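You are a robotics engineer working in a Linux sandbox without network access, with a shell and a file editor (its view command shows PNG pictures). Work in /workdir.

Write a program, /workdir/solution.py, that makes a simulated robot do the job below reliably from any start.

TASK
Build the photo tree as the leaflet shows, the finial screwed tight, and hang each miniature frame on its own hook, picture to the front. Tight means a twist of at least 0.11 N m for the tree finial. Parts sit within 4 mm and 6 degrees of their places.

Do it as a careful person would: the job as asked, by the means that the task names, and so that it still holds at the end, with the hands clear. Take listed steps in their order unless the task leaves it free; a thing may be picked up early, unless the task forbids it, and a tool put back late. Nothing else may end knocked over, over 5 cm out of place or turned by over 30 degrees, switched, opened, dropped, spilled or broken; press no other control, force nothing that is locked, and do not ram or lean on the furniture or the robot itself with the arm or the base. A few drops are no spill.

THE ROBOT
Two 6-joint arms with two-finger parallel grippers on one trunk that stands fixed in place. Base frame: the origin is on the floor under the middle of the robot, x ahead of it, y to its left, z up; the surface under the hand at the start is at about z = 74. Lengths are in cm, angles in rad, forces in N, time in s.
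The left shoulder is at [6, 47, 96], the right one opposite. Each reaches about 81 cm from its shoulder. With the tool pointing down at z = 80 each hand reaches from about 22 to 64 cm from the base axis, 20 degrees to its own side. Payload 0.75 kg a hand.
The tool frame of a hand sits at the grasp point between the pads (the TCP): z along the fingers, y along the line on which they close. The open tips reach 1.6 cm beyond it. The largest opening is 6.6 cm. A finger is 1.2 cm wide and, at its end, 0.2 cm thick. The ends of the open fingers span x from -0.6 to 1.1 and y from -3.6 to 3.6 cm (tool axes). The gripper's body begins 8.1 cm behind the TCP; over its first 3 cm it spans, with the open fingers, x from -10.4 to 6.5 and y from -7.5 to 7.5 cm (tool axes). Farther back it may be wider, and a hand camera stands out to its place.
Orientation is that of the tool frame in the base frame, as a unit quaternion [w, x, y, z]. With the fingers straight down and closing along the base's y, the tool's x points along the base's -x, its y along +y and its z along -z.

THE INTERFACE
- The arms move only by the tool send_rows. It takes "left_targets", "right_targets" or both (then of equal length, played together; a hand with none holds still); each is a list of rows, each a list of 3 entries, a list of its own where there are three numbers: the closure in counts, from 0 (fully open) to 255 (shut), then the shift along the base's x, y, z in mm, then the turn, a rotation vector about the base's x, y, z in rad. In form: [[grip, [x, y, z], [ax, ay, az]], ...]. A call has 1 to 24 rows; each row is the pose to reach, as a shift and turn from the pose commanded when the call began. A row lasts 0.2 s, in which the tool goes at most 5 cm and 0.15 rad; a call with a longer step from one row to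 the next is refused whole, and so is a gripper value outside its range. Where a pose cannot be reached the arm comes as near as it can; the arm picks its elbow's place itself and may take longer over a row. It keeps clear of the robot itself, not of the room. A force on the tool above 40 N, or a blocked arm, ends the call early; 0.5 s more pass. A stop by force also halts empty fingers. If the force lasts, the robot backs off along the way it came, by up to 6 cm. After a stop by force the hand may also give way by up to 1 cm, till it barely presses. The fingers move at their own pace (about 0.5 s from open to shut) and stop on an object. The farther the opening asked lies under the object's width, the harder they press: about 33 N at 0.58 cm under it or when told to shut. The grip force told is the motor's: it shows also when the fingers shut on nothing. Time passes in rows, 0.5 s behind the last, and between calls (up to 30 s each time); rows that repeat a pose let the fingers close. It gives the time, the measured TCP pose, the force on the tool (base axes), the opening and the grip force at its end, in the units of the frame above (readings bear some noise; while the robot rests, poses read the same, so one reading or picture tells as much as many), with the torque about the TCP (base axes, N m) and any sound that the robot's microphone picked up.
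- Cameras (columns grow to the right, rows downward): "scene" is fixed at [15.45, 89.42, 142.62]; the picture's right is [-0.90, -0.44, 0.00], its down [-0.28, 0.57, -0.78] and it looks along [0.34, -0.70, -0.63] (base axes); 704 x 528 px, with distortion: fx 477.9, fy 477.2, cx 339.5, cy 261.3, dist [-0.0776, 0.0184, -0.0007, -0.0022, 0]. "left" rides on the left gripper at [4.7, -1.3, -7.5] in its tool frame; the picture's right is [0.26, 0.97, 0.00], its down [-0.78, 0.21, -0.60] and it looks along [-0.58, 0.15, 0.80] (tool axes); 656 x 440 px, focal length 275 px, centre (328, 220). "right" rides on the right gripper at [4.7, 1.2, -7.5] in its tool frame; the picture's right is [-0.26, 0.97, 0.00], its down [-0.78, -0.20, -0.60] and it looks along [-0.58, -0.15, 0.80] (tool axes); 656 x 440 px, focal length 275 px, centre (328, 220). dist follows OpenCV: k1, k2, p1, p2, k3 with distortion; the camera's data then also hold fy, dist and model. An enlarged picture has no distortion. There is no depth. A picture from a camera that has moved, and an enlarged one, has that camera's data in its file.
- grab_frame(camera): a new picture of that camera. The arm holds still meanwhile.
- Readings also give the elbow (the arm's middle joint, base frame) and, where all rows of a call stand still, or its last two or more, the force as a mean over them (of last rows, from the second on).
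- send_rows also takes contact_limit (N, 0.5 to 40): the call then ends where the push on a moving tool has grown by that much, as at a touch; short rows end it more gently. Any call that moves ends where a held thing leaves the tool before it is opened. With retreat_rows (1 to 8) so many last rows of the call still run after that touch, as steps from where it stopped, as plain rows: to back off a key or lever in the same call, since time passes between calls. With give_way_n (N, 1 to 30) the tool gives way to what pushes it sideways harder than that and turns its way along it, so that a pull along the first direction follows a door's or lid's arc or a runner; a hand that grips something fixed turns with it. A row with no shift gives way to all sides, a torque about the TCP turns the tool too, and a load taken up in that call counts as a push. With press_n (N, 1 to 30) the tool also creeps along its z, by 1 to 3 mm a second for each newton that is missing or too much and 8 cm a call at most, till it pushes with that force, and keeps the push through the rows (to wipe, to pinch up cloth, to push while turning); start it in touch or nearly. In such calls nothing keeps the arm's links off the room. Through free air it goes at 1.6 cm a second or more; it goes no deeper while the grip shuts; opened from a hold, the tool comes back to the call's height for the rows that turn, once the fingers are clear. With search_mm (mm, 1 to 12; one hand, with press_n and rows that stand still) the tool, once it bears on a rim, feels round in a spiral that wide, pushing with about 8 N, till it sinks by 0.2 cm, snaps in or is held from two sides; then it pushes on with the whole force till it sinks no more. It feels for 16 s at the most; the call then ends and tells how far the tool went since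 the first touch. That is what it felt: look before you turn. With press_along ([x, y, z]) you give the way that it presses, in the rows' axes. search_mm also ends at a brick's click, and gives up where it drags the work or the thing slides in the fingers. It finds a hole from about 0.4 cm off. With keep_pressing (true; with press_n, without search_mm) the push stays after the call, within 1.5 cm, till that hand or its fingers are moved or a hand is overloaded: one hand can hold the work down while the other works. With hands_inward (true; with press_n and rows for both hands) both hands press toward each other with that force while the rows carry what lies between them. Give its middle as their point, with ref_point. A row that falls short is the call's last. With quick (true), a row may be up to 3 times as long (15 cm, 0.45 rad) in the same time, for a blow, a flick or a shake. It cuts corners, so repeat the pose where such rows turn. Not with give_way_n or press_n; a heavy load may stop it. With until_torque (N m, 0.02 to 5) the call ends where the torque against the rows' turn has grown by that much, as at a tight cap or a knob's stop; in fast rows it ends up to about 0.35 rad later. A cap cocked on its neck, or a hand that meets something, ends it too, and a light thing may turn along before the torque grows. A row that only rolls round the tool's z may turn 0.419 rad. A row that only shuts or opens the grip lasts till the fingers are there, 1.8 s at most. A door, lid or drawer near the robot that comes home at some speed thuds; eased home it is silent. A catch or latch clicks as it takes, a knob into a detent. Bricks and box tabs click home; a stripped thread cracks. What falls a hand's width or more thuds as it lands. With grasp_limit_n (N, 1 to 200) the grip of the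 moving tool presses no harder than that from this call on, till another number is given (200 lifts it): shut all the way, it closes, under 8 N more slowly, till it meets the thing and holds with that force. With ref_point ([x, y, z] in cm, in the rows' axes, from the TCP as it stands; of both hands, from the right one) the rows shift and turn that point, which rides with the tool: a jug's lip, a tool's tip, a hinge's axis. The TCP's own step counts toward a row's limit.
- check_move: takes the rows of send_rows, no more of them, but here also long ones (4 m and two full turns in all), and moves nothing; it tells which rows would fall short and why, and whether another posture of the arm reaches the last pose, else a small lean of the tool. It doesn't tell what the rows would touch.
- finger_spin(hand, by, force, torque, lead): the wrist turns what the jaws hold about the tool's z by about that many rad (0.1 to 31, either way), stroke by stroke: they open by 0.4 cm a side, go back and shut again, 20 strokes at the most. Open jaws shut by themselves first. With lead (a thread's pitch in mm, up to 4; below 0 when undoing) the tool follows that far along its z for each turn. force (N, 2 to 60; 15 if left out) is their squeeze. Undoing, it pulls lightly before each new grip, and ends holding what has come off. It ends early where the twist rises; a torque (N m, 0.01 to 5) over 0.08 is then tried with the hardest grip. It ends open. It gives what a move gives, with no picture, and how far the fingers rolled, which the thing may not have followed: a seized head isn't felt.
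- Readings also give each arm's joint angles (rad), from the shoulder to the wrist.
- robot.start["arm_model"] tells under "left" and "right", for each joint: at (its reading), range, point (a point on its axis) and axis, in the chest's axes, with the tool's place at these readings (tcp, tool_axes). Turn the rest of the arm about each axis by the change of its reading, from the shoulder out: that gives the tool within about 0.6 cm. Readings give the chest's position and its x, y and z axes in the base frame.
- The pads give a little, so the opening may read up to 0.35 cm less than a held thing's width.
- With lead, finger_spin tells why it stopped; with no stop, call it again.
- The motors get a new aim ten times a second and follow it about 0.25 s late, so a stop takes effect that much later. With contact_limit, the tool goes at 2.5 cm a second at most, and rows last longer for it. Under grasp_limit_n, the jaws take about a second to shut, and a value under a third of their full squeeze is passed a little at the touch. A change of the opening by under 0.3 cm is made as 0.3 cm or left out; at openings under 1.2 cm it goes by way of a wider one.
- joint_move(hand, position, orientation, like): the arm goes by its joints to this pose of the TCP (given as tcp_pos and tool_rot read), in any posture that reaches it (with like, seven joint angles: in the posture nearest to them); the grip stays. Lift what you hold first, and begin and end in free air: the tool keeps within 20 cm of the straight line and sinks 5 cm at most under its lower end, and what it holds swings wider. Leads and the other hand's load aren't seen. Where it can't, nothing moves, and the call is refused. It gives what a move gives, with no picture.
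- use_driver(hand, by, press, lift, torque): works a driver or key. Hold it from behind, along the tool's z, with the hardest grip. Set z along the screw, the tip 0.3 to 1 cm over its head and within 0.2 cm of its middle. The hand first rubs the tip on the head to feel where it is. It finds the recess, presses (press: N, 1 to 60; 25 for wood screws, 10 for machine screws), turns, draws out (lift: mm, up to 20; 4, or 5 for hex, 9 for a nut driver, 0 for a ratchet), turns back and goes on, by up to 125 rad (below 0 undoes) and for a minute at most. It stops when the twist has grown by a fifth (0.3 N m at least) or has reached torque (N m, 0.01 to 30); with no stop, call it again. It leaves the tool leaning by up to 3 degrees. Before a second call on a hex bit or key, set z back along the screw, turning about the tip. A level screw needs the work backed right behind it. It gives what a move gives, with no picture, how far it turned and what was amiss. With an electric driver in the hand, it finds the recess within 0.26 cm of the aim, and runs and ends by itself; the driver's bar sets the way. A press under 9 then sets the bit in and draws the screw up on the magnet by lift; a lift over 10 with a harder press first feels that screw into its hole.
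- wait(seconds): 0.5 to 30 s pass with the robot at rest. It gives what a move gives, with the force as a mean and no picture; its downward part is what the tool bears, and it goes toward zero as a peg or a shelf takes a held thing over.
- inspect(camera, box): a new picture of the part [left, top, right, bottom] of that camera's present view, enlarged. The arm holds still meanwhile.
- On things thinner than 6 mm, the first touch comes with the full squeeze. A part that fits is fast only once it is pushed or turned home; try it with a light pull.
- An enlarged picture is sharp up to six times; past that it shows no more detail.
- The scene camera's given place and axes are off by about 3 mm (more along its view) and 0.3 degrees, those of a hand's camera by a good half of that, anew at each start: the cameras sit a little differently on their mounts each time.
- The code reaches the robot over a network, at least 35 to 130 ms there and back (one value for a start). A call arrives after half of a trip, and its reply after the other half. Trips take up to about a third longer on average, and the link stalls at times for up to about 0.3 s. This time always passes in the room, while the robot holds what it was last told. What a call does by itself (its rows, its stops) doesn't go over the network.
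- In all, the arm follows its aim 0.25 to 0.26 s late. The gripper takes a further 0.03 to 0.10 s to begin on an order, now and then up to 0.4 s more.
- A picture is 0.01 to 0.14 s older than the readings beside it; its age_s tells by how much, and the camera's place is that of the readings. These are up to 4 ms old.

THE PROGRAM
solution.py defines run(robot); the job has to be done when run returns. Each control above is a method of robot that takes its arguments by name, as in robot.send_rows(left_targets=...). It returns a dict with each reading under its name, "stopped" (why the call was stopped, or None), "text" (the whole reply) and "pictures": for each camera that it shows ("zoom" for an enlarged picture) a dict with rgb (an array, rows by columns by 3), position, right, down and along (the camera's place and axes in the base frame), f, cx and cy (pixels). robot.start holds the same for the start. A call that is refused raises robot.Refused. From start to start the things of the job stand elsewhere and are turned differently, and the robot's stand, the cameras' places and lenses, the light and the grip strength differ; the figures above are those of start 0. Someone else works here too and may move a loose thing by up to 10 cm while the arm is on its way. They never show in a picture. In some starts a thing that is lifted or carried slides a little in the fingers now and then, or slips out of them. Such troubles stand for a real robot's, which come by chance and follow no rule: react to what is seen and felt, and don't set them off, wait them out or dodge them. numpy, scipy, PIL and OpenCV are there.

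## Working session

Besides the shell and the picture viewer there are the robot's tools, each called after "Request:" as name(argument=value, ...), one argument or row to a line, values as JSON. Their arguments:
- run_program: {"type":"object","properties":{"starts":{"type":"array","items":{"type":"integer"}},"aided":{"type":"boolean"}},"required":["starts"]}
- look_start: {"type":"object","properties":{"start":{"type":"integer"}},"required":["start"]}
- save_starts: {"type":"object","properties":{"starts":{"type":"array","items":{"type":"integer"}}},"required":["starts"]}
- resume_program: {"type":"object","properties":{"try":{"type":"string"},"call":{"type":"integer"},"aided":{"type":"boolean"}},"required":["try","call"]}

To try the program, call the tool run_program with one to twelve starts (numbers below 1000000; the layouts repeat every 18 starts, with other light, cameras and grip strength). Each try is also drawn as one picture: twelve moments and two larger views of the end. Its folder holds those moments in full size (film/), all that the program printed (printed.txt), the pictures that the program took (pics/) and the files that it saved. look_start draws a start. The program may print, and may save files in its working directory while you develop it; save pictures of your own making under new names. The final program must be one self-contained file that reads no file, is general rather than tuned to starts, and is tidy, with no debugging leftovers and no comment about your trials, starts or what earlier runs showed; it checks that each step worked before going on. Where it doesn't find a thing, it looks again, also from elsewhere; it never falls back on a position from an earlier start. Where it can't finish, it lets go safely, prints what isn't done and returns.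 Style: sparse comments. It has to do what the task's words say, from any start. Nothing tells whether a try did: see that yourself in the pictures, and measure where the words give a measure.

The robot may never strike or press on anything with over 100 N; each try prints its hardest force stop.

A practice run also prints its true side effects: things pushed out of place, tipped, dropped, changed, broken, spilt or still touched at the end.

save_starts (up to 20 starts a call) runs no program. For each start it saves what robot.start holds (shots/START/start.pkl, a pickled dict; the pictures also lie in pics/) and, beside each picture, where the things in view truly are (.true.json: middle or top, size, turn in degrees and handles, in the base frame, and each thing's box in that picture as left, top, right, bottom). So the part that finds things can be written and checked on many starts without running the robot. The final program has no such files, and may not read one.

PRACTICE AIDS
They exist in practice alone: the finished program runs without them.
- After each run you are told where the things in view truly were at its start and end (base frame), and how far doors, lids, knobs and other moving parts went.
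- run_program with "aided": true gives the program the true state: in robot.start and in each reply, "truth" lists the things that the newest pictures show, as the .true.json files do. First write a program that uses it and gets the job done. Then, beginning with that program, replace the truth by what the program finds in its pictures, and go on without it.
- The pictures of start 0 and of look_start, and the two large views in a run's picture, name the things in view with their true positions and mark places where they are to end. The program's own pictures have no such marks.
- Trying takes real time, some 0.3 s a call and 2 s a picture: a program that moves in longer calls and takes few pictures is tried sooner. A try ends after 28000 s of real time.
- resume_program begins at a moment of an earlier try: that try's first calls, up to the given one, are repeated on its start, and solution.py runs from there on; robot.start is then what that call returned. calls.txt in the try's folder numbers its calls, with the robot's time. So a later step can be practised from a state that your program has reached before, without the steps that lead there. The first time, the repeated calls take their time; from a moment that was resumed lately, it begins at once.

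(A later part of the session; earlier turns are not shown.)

```bash
cd /workdir; cat src/h_plan.py src/i_find.py
```

```text
# ---------------------------------------------------------------- grasps and where parts may rest

BACK_OFF = 4.5


class Grasp:
    """A tool pose in a part's axes. A positive pitch puts the hand's camera on the lower side."""

    def __init__(self, point, closing, down, pitch, width, cost, spare=1.6, pinch=PINCH):
        self.T = pointing(point, down, closing) @ turn(Y, -pitch) @ pose(-pinch)
        self.width, self.cost, self.wide = width, cost, min(width + spare, OPEN)


class Berth:
    """A seat, in its owner's axes, with the shifts that lead a part from there into free air."""

    def __init__(self, kind, owner, seat, way, cost=0.0, depth=0.0):
        self.kind, self.owner, self.seat, self.shifts, self.cost, self.depth = kind, owner, seat, way, cost, depth
        self.back = 2.6 if kind == "stud" else BACK_OFF

    @property
    def T(self):
        return self.owner.T @ self.seat

    @property
    def way(self):
        return [self.owner.T @ pose(d) @ self.seat for d in self.shifts]


def peg(owner, seat, depth, cost=0.0):
    return Berth("peg", owner, seat, [Z * (depth + 2.0)], cost, depth)


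def stud(trunk):
    """The finial slides half way down its stud before the thread takes."""
    return Berth("stud", trunk, shift(z=TRUNK_TOP + HUB_TOP + 0.5), [Z * 2.0], depth=0.5)


def hook(branch, side, cost=0.0):
    x, z = KNOTS[branch.name][-1]
    return Berth("hook", branch, shift(side * x, -1.3, z - 7.415), [Z * 1.05, (0, -3.4, 1.05)], cost)


def around(axis, start, step=15):
    return [rot(axis * a * DEG) @ start for a in range(0, 360, step)]


def trunk_grasps(part):
    height = 7.15 if part.model is THREADED_TRUNK else 7.7
    out = [Grasp(Z * height, c, -Z, p, 0.9, abs(p - 25) / 25) for c in around(Z, X, 90) for p in range(-45, 61, 10)]
    if tilt_of(part.T) > 30:
        across = unit(np.cross(part.T[2, :3], Z))
        out += [Grasp(Z * 5.0, c, -Z, p, 2.05, 1.5) for c in (across, -across) for p in range(-90, 91, 8)]
    return out


def branch_grasps(part):
    out = [Grasp(Z * 0.78, c, -Z, p, 2.19, abs(p - 5) / 25) for c in (Y, -Y) for p in range(-40, 41, 10)]
    (x0, z0), (x1, z1), _ = KNOTS[part.name]
    for side, share in itertools.product((-1, 1), (0.3, 0.55)):
        along = unit(np.array([side * (x1 - x0), 0, z1 - z0]))
        point = np.array([side * x0, 0, z0]) + share * np.array([side * (x1 - x0), 0, z1 - z0])
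        out += [Grasp(point, way * c, np.cross(c, along), p, 0.69, 3 + share + abs(p) / 60, 1.3)
                for c in around(along, Y) for way in (-1, 1) for p in (-40, -20, 0, 20, 40)]
    return out


def finial_grasps(part):
    start = unit(np.cross(part.T[2, :3], Z)) if tilt_of(part.T) > 20 else X
    return [Grasp(Z * 2.0, c, -Z, p, 2.56, min(abs(p) / 15, 2), pinch=Z * 0.7)
            for c in around(Z, start, 30) for p in range(-180, 180, 6)]


def edge_grasps(height, width, cost):
    return [Grasp(Z * height, -way * X, -Z, way * p, width, cost + min(abs(p - 40) / 40, 2) + (way < 0) * 0.5)
            for way in (1, -1) for p in range(-180, 180, 6)]


def frame_grasps(part):
    return edge_grasps(4.6, 5.2, 0) + edge_grasps(3.6, 5.2, 0.5)


def plate_grasps(part):
    faces = [Grasp((x, 0, 2.15), c, -Z, p, 0.36, 1.5) for x in (-2, 0, 2) for c in (Y, -Y) for p in range(-45, 46, 15)]
    return edge_grasps(2.05, 6.0, 0) + faces


def grasps_of(part):
    kinds = {"trunk": trunk_grasps, "branch": branch_grasps, "finial": finial_grasps, "frame": frame_grasps, "plate": plate_grasps}
    return kinds[part.kind](part)


class Planner:
    """Finds the grasps and resting places by which a part gets from where it is to one of its goals."""

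    def __init__(self, site, part, holder=None):
        self.part, self.holder = part, holder
        self.rooms = {arm: Room(site, arm, [part]) for arm in site.arms}
        for arm, room in self.rooms.items():
            other = site.other(arm)
            room.other = other.balls(other.rest)
        self.options = [(arm, grasp) for arm in site.arms for grasp in grasps_of(part)]
        if holder:
            self.options.append((holder, holder.grasp))
            holder.grasp.T = inv(part.local)

    def rough(self, berth):
        """The cost of each grasp at this berth, from reach and the table alone."""
        cost = np.empty(len(self.options))
        for arm in self.rooms:
            mine = np.array([a is arm for a, _ in self.options])
            G = np.array([g.T for a, g in self.options if a is arm])
            tool = berth.T @ G
            strain = np.max([arm.strain(T) for T in (tool, tool @ shift(z=-berth.back), berth.way[-1] @ G)], 0).min(-1)
            lowest = (tool[:, 2, :3] @ palm_model(arm.side).points.T).min(1) + tool[:, 2, 3]
            cost[mine] = np.where((lowest > TABLE + 0.3) & (tool[:, 2, 2] < 0.1), strain, np.inf)
        return cost + berth.cost + np.array([g.cost for _, g in self.options]) / 2

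    def squeeze(self, berth, arm, grasp):
        """The added cost for tight room at this berth, infinite where the hand does not fit."""
        room, tool = self.rooms[arm], berth.T @ grasp.T
        wide, shut = finger_model(round(grasp.wide, 1)), finger_model(round(grasp.width, 1))
        tips, body = 0.6, 1.5
        for model in (wide, palm_model(arm.side)):
            if model.clearance(apply(inv(grasp.T), self.part.model.cloud), 1) < 0.08:
                return np.inf
        poses = [(wide, tool @ shift(z=-back)) for back in (0, 1, 2, berth.back)]
        for a, b in zip([berth.T] + berth.way, berth.way):
            poses += [(shut, (a + (b - a) * t) @ grasp.T) for t in (0.5, 1)]
        tools = np.array([T for _, T in poses])
        if np.isinf(arm.strain(tools).max(0)).all():
            return np.inf
        for (model, T), angles in zip(poses, arm.angles(tools)):
            tips, body = min(tips, room.clearance(model, T, 0.6)), min(body, room.body(angles[0], 1.5))
            if tips < 0.08 or body < 0.25:
                return np.inf
        return 3 * (0.6 - tips) + 2 * (1.5 - body)

    def plan(self, start, goals, stops=(), hops=1):
        """The first arm and grasp, the berth to bring the part to, and the whole cost. None if there is no way."""
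        berths = ([start] if start else []) + list(goals) + list(stops)
        first, last = int(bool(start)), int(bool(start)) + len(goals)
        cost, checked = np.array([self.rough(b) for b in berths]), set()
        held = np.r_[np.full(len(self.options) - 1, np.inf), 0]
        for _ in range(1500):
            taken, left = [cost[0] if start else held], []
            for _ in range(hops):
                left.append(taken[-1] + cost)
                arrival = left[-1][last:].min(1, initial=np.inf)[:, None] + 4
                taken.append((arrival + cost[last:]).min(0, initial=np.inf))
            hop = int(np.argmin([total[first:last].min() for total in left]))
            b = first + left[hop][first:last].min(1).argmin()
            if not np.isfinite(left[hop][b].min()):
                return None
            edges, whole = [], left[hop][b].min()
            for k in range(hop, -1, -1):
                g, target = left[k][b].argmin(), b
                b = last + (left[k - 1][last:].min(1) + cost[last:, g]).argmin() if k else 0
                edges += [(target, g)] + ([(b, g)] if k or start else [])
            fresh = [edge for edge in edges if edge not in checked]
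            if not fresh:
                return *self.options[g], berths[target], whole
            for b, g in fresh:
                cost[b, g] += self.squeeze(berths[b], *self.options[g])
                checked.add((b, g))
        return None


# ---------------------------------------------------------------- finding things

RESTING = {"board": [np.eye(4)], "foot": [np.eye(4)],
           "trunk": [np.eye(4)] + [turn(X, 90) @ turn(Z, a) for a in (0, 30, 60)],
           "branch": [turn(X, a) for a in (0, 61, -113, 180)],
           "finial": [turn(X, a) for a in (0, 72, 90, 140, 180)],
           "frame": [turn(X, a) for a in (0, 90, -90)] + [turn(Y, a) for a in (90, -90)],
           "plate": [turn(X, a) for a in (0, -90)]}
TABLE_AREA = grid(range(24, 78, 2), range(-58, 66, 2), [TABLE + 2])


def patch(point, radius):
    return TABLE_AREA[norm(TABLE_AREA[:, :2] - point[:2]) < radius]


def outline_of(thing):
    return apply(thing.T, thing.model.points)


class Finder(Site):
    def __init__(self, robot):
        super().__init__(robot)
        self.branch_board = self.add("board", "branch board", BRANCH_BOARD)
        self.frame_board = self.add("board", "frame board", FRAME_BOARD)
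        self.foot = self.add("foot", "foot", FOOT)
        kit = [("trunk", name, THREADED_TRUNK if name == "threaded trunk" else PLAIN_TRUNK) for name in TRUNK_SPOTS]
        kit += [("frame", *item) for item in FRAMES.items()] + [("branch", *item) for item in BRANCHES.items()]
        self.parts = {name: self.add(kind, name, model) for kind, name, model in kit + [("plate", "plate", PLATE), ("finial", "finial", FINIAL)]}
        self.parts["foot"] = self.foot

    def search(self, eye, area, margin=2):
        """A picture of the area, ready to be searched. None if the camera sees too little of it."""
        if not eye or self.lens(eye).shows(area).sum() < min(0.3 * len(area), 20):
            return None
        picture = self.shoot(eye, area, margin)
        fit(self.belief, picture, self.things, self.things)
        return Search(picture, self.things, area) if picture.shows(area).any() else None

    def views(self, area):
        """Searches of the area: from the scene camera, then piece by piece from the hands."""
        for arm in self.arms:
            self.park(arm)
        yield self.search(self.scene, area)
        while len(area):
            target = area[(cdist(area, area) < 12).sum(1).argmax()]
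            yield self.search(self.gaze(target, 30), patch(target, 18))
            area = area[norm(area - target) > 12]

    def candidates(self, thing, searches, rests, slop, count):
        model, loose = thing.model, thing.kind not in ("board", "foot")
        rests = [shift(z=0.6 * loose - (model.points @ R[2, :3]).min()) @ R for R in rests]
        guesses = [search.guesses(model, rests, (0, 360) if loose else (-140, -40), count) for search in searches]
        return climb(searches, model, np.concatenate(guesses), slop, loose)

    def locate(self, thing, areas=(), berths=()):
        """Find a thing: at one of these berths, in one of these areas, or else anywhere on the table."""
        self.lose(thing)
        for area in [*areas, TABLE_AREA]:
            for search in filter(None, self.views(area)):
                slop = 0.5 + thing.model.radius / 20
                found = self.candidates(thing, [search], RESTING[thing.kind], slop, 60000)
                if berths:
                    found += climb([search], thing.model, np.array([berth.T for berth in berths]), 0.4, True)
                for T, score in sorted(found, key=lambda option: -option[1])[:3]:
                    note("candidate", thing.name, np.round(T[:3, 3], 1), f"{score:.2f}", search.picture.eye.name)  #D
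                    if score > 0.5 and self.pin_down(thing, T, berths):
                        return
        raise Trouble(f"the {thing.name} is nowhere to be seen")

    def pin_down(self, thing, T, berths):
        """Look closely where the thing seems to be, from two sides if possible, and settle on its pose."""
        model, centre = thing.model, apply(T, thing.model.centre)
        area = np.vstack([apply(T, model.cloud[::9]), patch(centre, min(model.radius, 5) + 1)])
        searches = [self.search(self.scene, area)]
        if thing.kind != "board" or not searches[0]:
            searches.append(self.search(self.gaze(centre, 20 + model.radius / 2), area))
        searches = list(filter(None, searches))
        if not searches:
            return False
        slop = 0.3 + model.radius / 30
        found = [self.candidates(thing, searches, [R], slop, 12000)[0] for R in RESTING[thing.kind]]
        found += climb(searches, model, np.array([T] * 20 + [berth.T for berth in berths] * 5), slop, thing.kind not in ("board", "foot"))
        note("rests", [f"{tilt_of(T):.0f}:{score:.2f}" for T, score in found], len(searches))  #D
        T, score = max(found, key=lambda option: option[1])
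        if score < 0.58 or (thing.kind == "board" and not self.stock(thing, T, searches[0])):
            return False
        self.place(thing, None, T, spread(0.3, 0.3, 4, 4) if thing.kind not in ("board", "foot") else spread(0.5, 0.02, 0.05, 3))
        for berth in berths:
            d = gap(T, berth.T)
            if norm(d[:3]) < 0.8 and (norm(d[3:]) < 0.25 or (thing.kind == "finial" and tilt_of(T) < 15)):
                self.place(thing, berth.owner, berth.seat, spread(0.15, 0.3, 2, 4), berth)
        for search in searches:
            seen = fit(self.belief, search.picture, self.things, self.things)
            note("pinned", thing.name, np.round(apply(thing.T, model.centre), 1), f"{yaw_of(thing.T):.0f} {tilt_of(thing.T):.0f}", thing in seen and f"{seen[thing].match.mean():.2f}")  #D
        return True

    def stock(self, board, T, search):
        """Place the parts that are seen standing on the board at this pose. Tells whether there are enough of them."""
        if board is self.branch_board:
            names, spots = list(TRUNK_SPOTS), list(TRUNK_SPOTS.values())
        else:
            names, spots = [*HOOKS, "plate"], [*HOLDERS, PLATE_SPOT]
        parts = [self.parts[name] for name in names if self.parts[name] in self.lost]
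        seats = np.array([shift(*at, BOARD_TOP) for at in spots])
        scores = np.array([search.score(part.model, T @ seats, 0.3) for part in parts]).reshape(-1, len(seats))
        pairs = [(i, k) for i, k in zip(*linear_sum_assignment(-scores)) if scores[i, k] > 0.45]
        note("stock", np.round(scores[linear_sum_assignment(-scores)], 2), [(parts[i].name, int(k)) for i, k in pairs])  #D
        if board.local[2, 3] == 0 and len(pairs) < len(seats) / 2:
            return False
        for i, k in pairs:
            self.place(parts[i], board, seats[k], spread(0.1, 0.02, 0.4, 1.5))
        return True

    def calibrate(self, arm, target):
        """Learn the arm's errors from two views of known things, and its camera's from the fingers."""
        for heading, opening in ((-20 * arm.side, OPEN), (-70 * arm.side, 2.0)):
            if self.gaze(target, 21, [arm], heading):
                arm.jaws(opening)
                self.look(arm.camera)
                arm.fingers.model = finger_model(arm.opening)
                picture = self.shoot(arm.camera, apply(arm.T, grid([0.3], (-opening / 2 - 0.8, opening / 2 + 0.8), (1.6, -1.5))))
                picture.blockers = []
                fit(self.belief, picture, [arm.fingers], [arm.fingers])
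                seen = self.look(arm.camera)
                note("calibrated", {t.name[:6]: f"{s.match.mean():.2f}" for t, s in seen.items()}, np.round(arm.error[:6] * 1000))  #D

    def find_edge(self):
        """Measure where the table begins in front of the foot."""
        y, xs = self.foot.T[1, 3], np.arange(18, self.foot.T[0, 3] - 7, 0.25)
        area = grid(xs, y + np.arange(-12, 13), [TABLE])
        search = self.search(self.gaze(np.array([28, y, TABLE]), 30), area)
        if not search:
            raise Trouble("the table's edge cannot be seen")
        u = search.picture.project(area)[0]
        votes = ((pick(search.chance("table"), u) - 0.5) * pick(search.free, u)).reshape(len(xs), -1).sum(1)
        self.table.local[:2, 3] = xs[::-1][np.cumsum(votes[::-1]).argmax()], y
        note("edge", self.table.local[:2, 3], self.foot.T[:2, 3])  #D

    def survey(self):
        for board in (self.branch_board, self.frame_board):
            self.locate(board)
        self.calibrate(self.right, self.frame_board.T[:3, 3])
        self.calibrate(self.left, self.branch_board.T[:3, 3])
        self.locate(self.foot, [patch((self.branch_board.T + self.frame_board.T)[:3, 3] / 2, 20)])
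        self.find_edge()
        for thing in list(self.lost):
            self.locate(thing)
```

```bash
cd /workdir; cat src/j_job.py
```

```text
# ---------------------------------------------------------------- handling

STROKE = 4.6
SLIDE = np.array([0.25, 0.01, 0.25, 0.2 * DEG, 3 * DEG, 0.2 * DEG])


def close_to(thing, point, radius):
    """The points of a thing's surface near a point of its own, in base axes."""
    return apply(thing.T, thing.model.cloud[norm(thing.model.cloud - point) < radius])


class Handler(Finder):
    """Takes parts and sets them down, watching them as it does."""

    def watch(self, arm, points, wide=True):
        """Measure from where the arm is: the whole view, then the region round the points from both cameras."""
        if arm.held:
            arm.held.loosen(SLIDE, PINCH)
        views = [self.look(arm.camera)] if wide else []
        views.append(self.look(arm.camera, points))
        if self.lens(self.scene).shows(points).mean() > 0.3:
            views.append(self.look(self.scene, points))
        return {thing: max(view[thing].match.mean() for view in views if thing in view) for seen in views for thing in seen}

    def confirm(self, arm, part, grasp):
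        centre = apply(grasp.T, PINCH)
        match = self.watch(arm, close_to(part, centre, 4.5)).get(part, 0)
        note("confirm", part.name, f"{match:.2f} doubt {part.doubt(arm, centre):.2f}")  #D
        if match < 0.4:
            raise Missing(part)

    def grip(self, arm, part, grasp, way, back=BACK_OFF, squeeze=200):
        """Close the hand on a part where it rests; `way` are the poses it is to have afterwards."""
        self.travel(arm, part.T @ grasp.T @ shift(z=-back), [T @ grasp.T for T in [part.T, *way]], grasp.wide)
        self.confirm(arm, part, grasp)
        arm.settle(part.T @ grasp.T @ shift(z=-2.4), 0.2, tries=2)
        self.confirm(arm, part, grasp)
        arm.settle(part.T @ grasp.T, 0.12)
        miss = gap(arm.T, part.T @ grasp.T)  #D
        arm.jaws(0, grasp_limit_n=squeeze)
        note("gripped", part.name, arm.opening, grasp.width, mm(miss))  #D
        if not -0.4 < arm.opening - grasp.width < 0.3:
            self.let_go(arm, grasp.wide)
            raise Missing(part)

    def take(self, arm, part, grasp, berth):
        self.grip(arm, part, grasp, berth.way, berth.back)
        part.pass_to(arm, spread(0.1, 0.1, 1.5, 1.5))
        arm.held, arm.grasp, tool = part, grasp, arm.T
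        for d in berth.shifts:
            arm.line(pose(berth.owner.T[:3, :3] @ d) @ tool, 0.8)
        local = part.local  #D
        match = self.watch(arm, apply(part.T, part.model.points)).get(part, 0)
        note("in hand", part.name, f"{match:.2f}", mm(gap(part.local, local)))  #D

    def let_go(self, arm, opening, back=BACK_OFF):
        arm.jaws(opening)
        arm.held = None
        arm.line(arm.T @ shift(z=-back))

    def leave(self, arm, berth, sigma):
        part = arm.held
        part.put(berth.owner, berth.seat, sigma)
        part.berth = berth
        self.let_go(arm, arm.grasp.wide, berth.back)
        match = self.watch(arm, apply(part.T, part.model.points)).get(part, 0)
        note("left", part.name, f"{match:.2f}", mm(gap(part.local, berth.seat)))  #D

    def tool_for(self, arm, berth, d):
        """The tool pose that holds the part shifted by d from its seat."""
        return berth.owner.T @ pose(d) @ berth.seat @ inv(arm.held.local)

    def approach(self, arm, berth):
        seated = self.tool_for(arm, berth, 0 * Z)
        self.travel(arm, self.tool_for(arm, berth, berth.shifts[-1]), [seated, seated @ shift(z=-berth.back)])

    def offset(self, arm, berth):
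        return gap(inv(berth.owner.T) @ arm.held.T, berth.seat)

    def measure(self, arm, berth, point, wide=True):
        """Look at a point of the held part and at the place where it is to go."""
        part, local = arm.held, arm.held.local
        points = np.vstack([close_to(part, point, 3.3), close_to(berth.owner, apply(berth.seat, point), 3.3)])
        match = self.watch(arm, points, wide)
        note("measure", f"{match.get(part, 0):.2f} {match.get(berth.owner, 0):.2f}", mm(self.offset(arm, berth)), "slid", mm(gap(part.local, local)), f"doubt {part.doubt(berth.owner, point):.3f}")  #D

    def sink(self, arm, berth, aside, step=0.4):
        """Lower the part toward its seat till it stops."""
        stalls, height = 0, self.offset(arm, berth)[2]
        while stalls < 2 and height > -0.3:
            before = height
            arm.line(self.tool_for(arm, berth, aside + Z * (height - step)), 0.4, touching=True)
            height = self.offset(arm, berth)[2]
            stalls = stalls + 1 + (height < 0.15) if before - height < 0.1 else 0
            note("  down", mm(self.offset(arm, berth)), arm.reply[arm.name + "_wrist_force"])  #D

    def insert(self, arm, berth, within=0.06):
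        """Slide the held part down onto a tenon or into a slot. If it catches, try a little to each side."""
        part, depth = arm.held, berth.depth
        self.approach(arm, berth)
        self.measure(arm, berth, 0 * Z)
        for aside in 0.07 * np.array([0 * X, 0 * X, X, Y, -X, -Y, 0 * X]):
            arm.settle(self.tool_for(arm, berth, Z * (depth + 0.45)), 0.15, part.local[:3, 3], 3)
            self.measure(arm, berth, 0 * Z, False)
            arm.settle(self.tool_for(arm, berth, aside + Z * (depth + 0.15)), within, part.local[:3, 3], 8, (1, 1, 2.5))
            note("ready", mm(self.offset(arm, berth)))  #D
            self.sink(arm, berth, aside)
            self.measure(arm, berth, 0 * Z, False)
            if self.offset(arm, berth)[2] < max(0.2, depth - 0.9):
                return
        raise Trouble(f"the {part.name} does not go in")

    def hang(self, arm, berth):
        part, bail = arm.held, Z * 6.5
        self.stir(0.3, 1)
        lift, out = np.array(berth.shifts)
        self.approach(arm, berth)
        self.measure(arm, berth, bail)
        for d, within in ((out + Y * 0.9, 0.15), (lift, 0.2), (Z * 0.25, 0.15)):
            arm.settle(self.tool_for(arm, berth, d), within, apply(part.local, bail), 4)
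            self.measure(arm, berth, bail, False)

    def set_down(self, arm, berth):
        if berth.kind == "hook":
            self.hang(arm, berth)
            self.leave(arm, berth, spread(0.2, 0.1, 2, 5))
        else:
            self.insert(arm, berth)
            self.leave(arm, berth, spread(0.05, 0.15, 1.5, 3))


# ---------------------------------------------------------------- the job

class Job(Handler):

    def plan(self, part, goals):
        holder = next((arm for arm in self.arms if arm.held is part), None)
        start = None if holder else self.berth_of(part)
        planner = Planner(self, part, holder)
        found = planner.plan(start, goals)
        if not found or found[-1] > 8:
            found = planner.plan(start, goals, self.stops_for(part), 4)
        return found

    def bring(self, part, goals):
        """Get the part into a hand that can put it at one of the goals. Returns that arm and goal."""
        for _ in range(10):
            found = self.plan(part, goals)
            if not found:
                raise Trouble(f"no way to handle the {part.name}")
            arm, grasp, berth, cost = found
            note("plan", part.name, arm.name, "goal" if berth in goals else (berth.kind, np.round(berth.T[:3, 3], 1)), np.round(grasp.T[:3, 1:3].T.ravel(), 2), f"{cost:.1f}")  #D
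            if arm.held is not part:
                self.park(self.other(arm))
                self.take(arm, part, grasp, self.berth_of(part))
                snap(self, part.name + " in hand")  #D
            elif berth in goals:
                return arm, berth
            else:
                self.set_down(arm, berth)
        raise Trouble(f"the {part.name} does not get to its place")

    def berth_of(self, part):
        if part.berth:
            return Berth(part.berth.kind, part.parent, part.local, part.berth.shifts)
        return Berth("table", self.table, inv(self.table.T) @ part.T, [Z * 3.0])

    def free_spots(self, part, count=50):
        room, spots = Room(self, self.left, [part]), []
        lying = pose(-Z * (part.model.points @ part.T[2, :3]).min(), part.T)
        rests = [np.eye(4)] + [lying] * (part.kind == "branch" and part.parent is None and tilt_of(part.T) > 40)
        for i in range(600):
            seat = shift(*RANDOM.uniform((-50, 5), (50, 36))) @ turn(Z, RANDOM.uniform(0, 360)) @ rests[i % len(rests)]
            if len(spots) < count and room.to_things(part.model, self.table.T @ seat, 2.5) >= 2.5:
                spots.append(Berth("table", self.table, seat, [Z * 3.0], 0.5))
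        return spots

    def stops_for(self, part):
        """Where the part may wait for another grip."""
        board, turns = self.frame_board, (np.eye(4), turn(Z, 180))
        if part.kind == "frame":
            stops = [hook(self.parts[name], side) for name, side in HOOKS.values()]
            stops += [peg(board, shift(*at, BOARD_TOP) @ R, 1.0, 0.5) for at in HOLDERS for R in turns]
            others = np.array([apply(t.T, t.model.centre) for t in self.things if t.kind == "frame" and t is not part])
            return [stop for stop in stops if norm(others - apply(stop.T, part.model.centre)).min() > 4]
        if part.kind == "plate":
            return [peg(board, shift(*PLATE_SPOT, BOARD_TOP) @ R, 0.8) for R in turns]
        return self.free_spots(part)

    def goals_for(self, name):
        parts = self.parts
        if name in HOOKS:
            return [hook(parts[HOOKS[name][0]], HOOKS[name][1])]
        if name == "plate":
            return [peg(self.foot, shift(0, SLOT_Y, FOOT_TOP - SLOT_DEPTH), SLOT_DEPTH)]
        if name == "finial":
            return [stud(parts["threaded trunk"])]
        owner, height, depth = STACK[name]
        square = 90 * round((yaw_of(self.foot.T) - yaw_of(parts[owner].T)) / 90)
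        turns = (0, 90, 180, 270) if parts[name].kind == "trunk" else (0,)
        return [peg(parts[owner], shift(z=height) @ turn(Z, square + a), depth, 3 * (a > 0)) for a in turns]

    def rehearse(self, site, bound):
        """What the job would cost with the foot at this site. The steps that are most often cramped come first."""
        kept, whole = [(t, t.parent, t.local) for t in self.things], 0
        for name in ("finial", "plate", "threaded trunk", "middle", "long", *HOOKS):
            self.foot.local = site
            for earlier in ORDER[:ORDER.index(name)]:
                goal = self.goals_for(earlier)[0]
                self.parts[earlier].parent, self.parts[earlier].local = goal.owner, goal.seat
            found = self.plan(self.parts[name], self.goals_for(name))
            whole += found[-1] * (1.5 if name == "plate" else 0.5) if found else 60
            if name == "finial":
                whole += min(1.5 * self.spinner(self.goals_for(name)[0].T)[0], 100)
            for thing, parent, local in kept:
                thing.parent, thing.local = parent, local
            if whole > bound:
                break
        return whole

    def choose_site(self):
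        """Where the foot should stand so that both arms reach what they have to."""
        room = Room(self, self.left, [t for t in self.things if t.kind != "board"])
        best, least = None, np.inf
        for x, y, yaw in grid(np.arange(36.5, 47, 1.5), np.arange(4, 15, 2), (12, 20)):
            site = pose((x, y, TABLE)) @ turn(Z, yaw - 90)
            if (inv(self.table.T) @ site)[1, 3] > 7.3 and np.hypot(x - 6, y - 47) < 54 and room.to_things(FOOT, site, 1) > 0.9:
                cost = self.rehearse(site, least) + yaw / 5
                note("site", x, y, yaw, f"{cost:.1f}")  #D
                if cost < least:
                    best, least = site, cost
        return best

    def spinner(self, T):
        """Cost, arm and grasp for turning a finial at this pose: upright, the wrist wound back for a stroke."""
        options = []
        for arm in self.arms:
            grasp = Grasp(Z * 2.0, X, -Z, 0, 2.56, 0, 0.9, pinch=Z * 0.7)
            wound = np.nan_to_num(arm.angles(T @ grasp.T)[0, 5]) * arm.side - STROKE / 2
            grasp.T = grasp.T @ turn(Z, wound / DEG)
            options.append((arm.strain(np.array([T @ grasp.T @ shift(z=-back) for back in (0, 2.6)])).max(0)[0], arm, grasp))
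        return min(options, key=lambda option: option[0])

    def stroke(self, arm):
        """Turn the gripped finial by one stroke of the wrist. Tells whether it came tight."""
        twists = [0, 0]
        for _ in range(16):
            arm.roll(STROKE / 16, 0.008)
            twists.append(arm.twist())
            if twists[-1] > 0.26 or min(twists[-3:]) > 0.17:
                note("tight", np.round(twists[2:], 2))  #D
                return True
        note("stroke", np.round(twists[2:], 2), arm.opening)  #D
        return False

    def screw(self):
        finial = self.parts["finial"]
        _, arm, grasp = self.spinner(finial.T)
        self.park(self.other(arm))
        self.grip(arm, finial, grasp, [], 2.6, squeeze=24)
        try:
            for _ in range(16):
                wound = arm.q[5]
                if self.stroke(arm):
                    snap(self, "tight")  #D
                    return self.untwist(arm)
                arm.jaws(grasp.wide)
                arm.roll((arm.q[5] - wound) * arm.side)
                finial.nudge(np.r_[0, 0, -0.07 * (finial.local[2, 3] > TRUNK_TOP + HUB_TOP), 0, 0, 0])
                finial.loosen(spread(0.02, 0.06, 0.3, 0))
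                self.stir(0.2, 1.5)
                self.watch(arm, close_to(finial, 0 * Z, 3.3), False)
                note("finial at", np.round(finial.local[:3, 3] - Z * 7.5, 2), mm(gap(arm.T, finial.T @ grasp.T)), self.twists())  #D
                arm.settle(finial.T @ grasp.T, 0.12)
                arm.jaws(0)
            raise Trouble("the finial does not come tight")
        finally:
            self.let_go(arm, grasp.wide + 0.7, 2.6)

    def stir(self, lean, spin):
        """The pieces of the tree have play, and may have moved within it."""
        for name in STACK:
            if self.parts[name].berth:
                self.parts[name].loosen(spread(0.005, 0, lean, spin))

    def twists(self):
        return wrap(np.array([yaw_of(self.parts[name].T) for name in KNOTS]) - yaw_of(self.foot.T))

    def untwist(self, arm):
        """Tightening winds up the play in the stem. Rock the finial till the branches are square with the foot."""
        arm.roll(-0.5)
        self.stir(0.3, 3)
        for aim in (8, -4, 0, 0):
            self.look(self.scene, np.vstack([apply(self.parts[name].T, self.parts[name].model.points) for name in KNOTS]))
            self.look(arm.camera)
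            angle = np.clip(self.twists()[-1] - aim, -20, 20)
            note("twists", self.twists(), arm.twist())  #D
            arm.roll(angle * DEG)
            for name in ("lower trunk", "upper trunk", "threaded trunk"):
                self.parts[name].nudge(np.r_[0, 0, 0, 0, 0, -angle * DEG / 3])
            self.stir(0.2, 0.5 + abs(angle) / 8)
        note("twists", self.twists(), arm.twist())  #D

    def drag(self, goal):
        """Slide the foot by its tenon toward the goal. It is too heavy to lift."""
        foot, heading = self.foot, unit(gap(goal, self.foot.T)[:3])
        grasps = [Grasp(Z * 2.85, c, -Z, p, 0.9, abs(p) / 30 - abs(heading @ foot.T[:3, :3] @ c))
                  for c in around(Z, X, 90) for p in range(-40, 41, 10)]
        _, arm, grasp = min(((g.cost + (a.strain(foot.T @ g.T) + np.minimum(a.strain(goal @ g.T), 9)).min(), a, g)
                             for a in self.arms for g in grasps), key=lambda option: option[0])
        self.park(self.other(arm))
        self.grip(arm, foot, grasp, [goal])
        foot.pass_to(arm, spread(0.1, 0.01, 0.1, 1))
        try:
            for _ in range(3):
                d = gap(goal, foot.T) * (1, 1, 1, 0, 0, 1)
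                if norm(d[:2]) > 0.4:
                    arm.line(nudged(foot.T, d) @ inv(foot.local), 0.8, touching=True)
                    note("drag", mm(gap(foot.T, goal)), arm.reply[arm.name + "_wrist_force"], arm.opening)  #D
            arm.slack_off()
        finally:
            doubt = spread(0.4, 0.03, 0.05, 3) if arm.opening > 0.5 else spread(2, 0.03, 0.05, 10)
            foot.put(None, pose(np.r_[foot.T[:2, 3], TABLE], levelled(foot.T)), doubt)
            self.let_go(arm, grasp.wide)
            self.watch(arm, apply(foot.T, foot.model.points))
            note("foot", mm(gap(foot.T, goal)))  #D

    def place_foot(self):
        self.site = self.choose_site() if self.site is None else self.site
        for _ in range(4):
            d = gap(self.site, self.foot.T)
            if norm(d[:2]) < 0.8 and abs(d[5]) < 4 * DEG:
                return
            self.drag(self.site)

    def mount(self, name):
        arm, berth = self.bring(self.parts[name], self.goals_for(name))
        self.set_down(arm, berth)
        if name == "finial":
            snap(self, "on stud")  #D
            self.screw()

    def build(self):
        if not self.parts:
            self.survey()
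            self.done, self.site = [], None
        for name in ["foot", *ORDER]:
            for _ in range(4 if name == "foot" else 1):
                if name not in self.done:
                    snap(self, name)  #D
                    try:
                        self.place_foot() if name == "foot" else self.mount(name)
                        self.done.append(name)
                    except Stopped as trouble:
                        note("TROUBLE", repr(trouble))  #D
                        if name != "foot":
                            raise
        for arm in self.arms:
            self.park(arm)


def run(robot):
    Job(robot).build()
```

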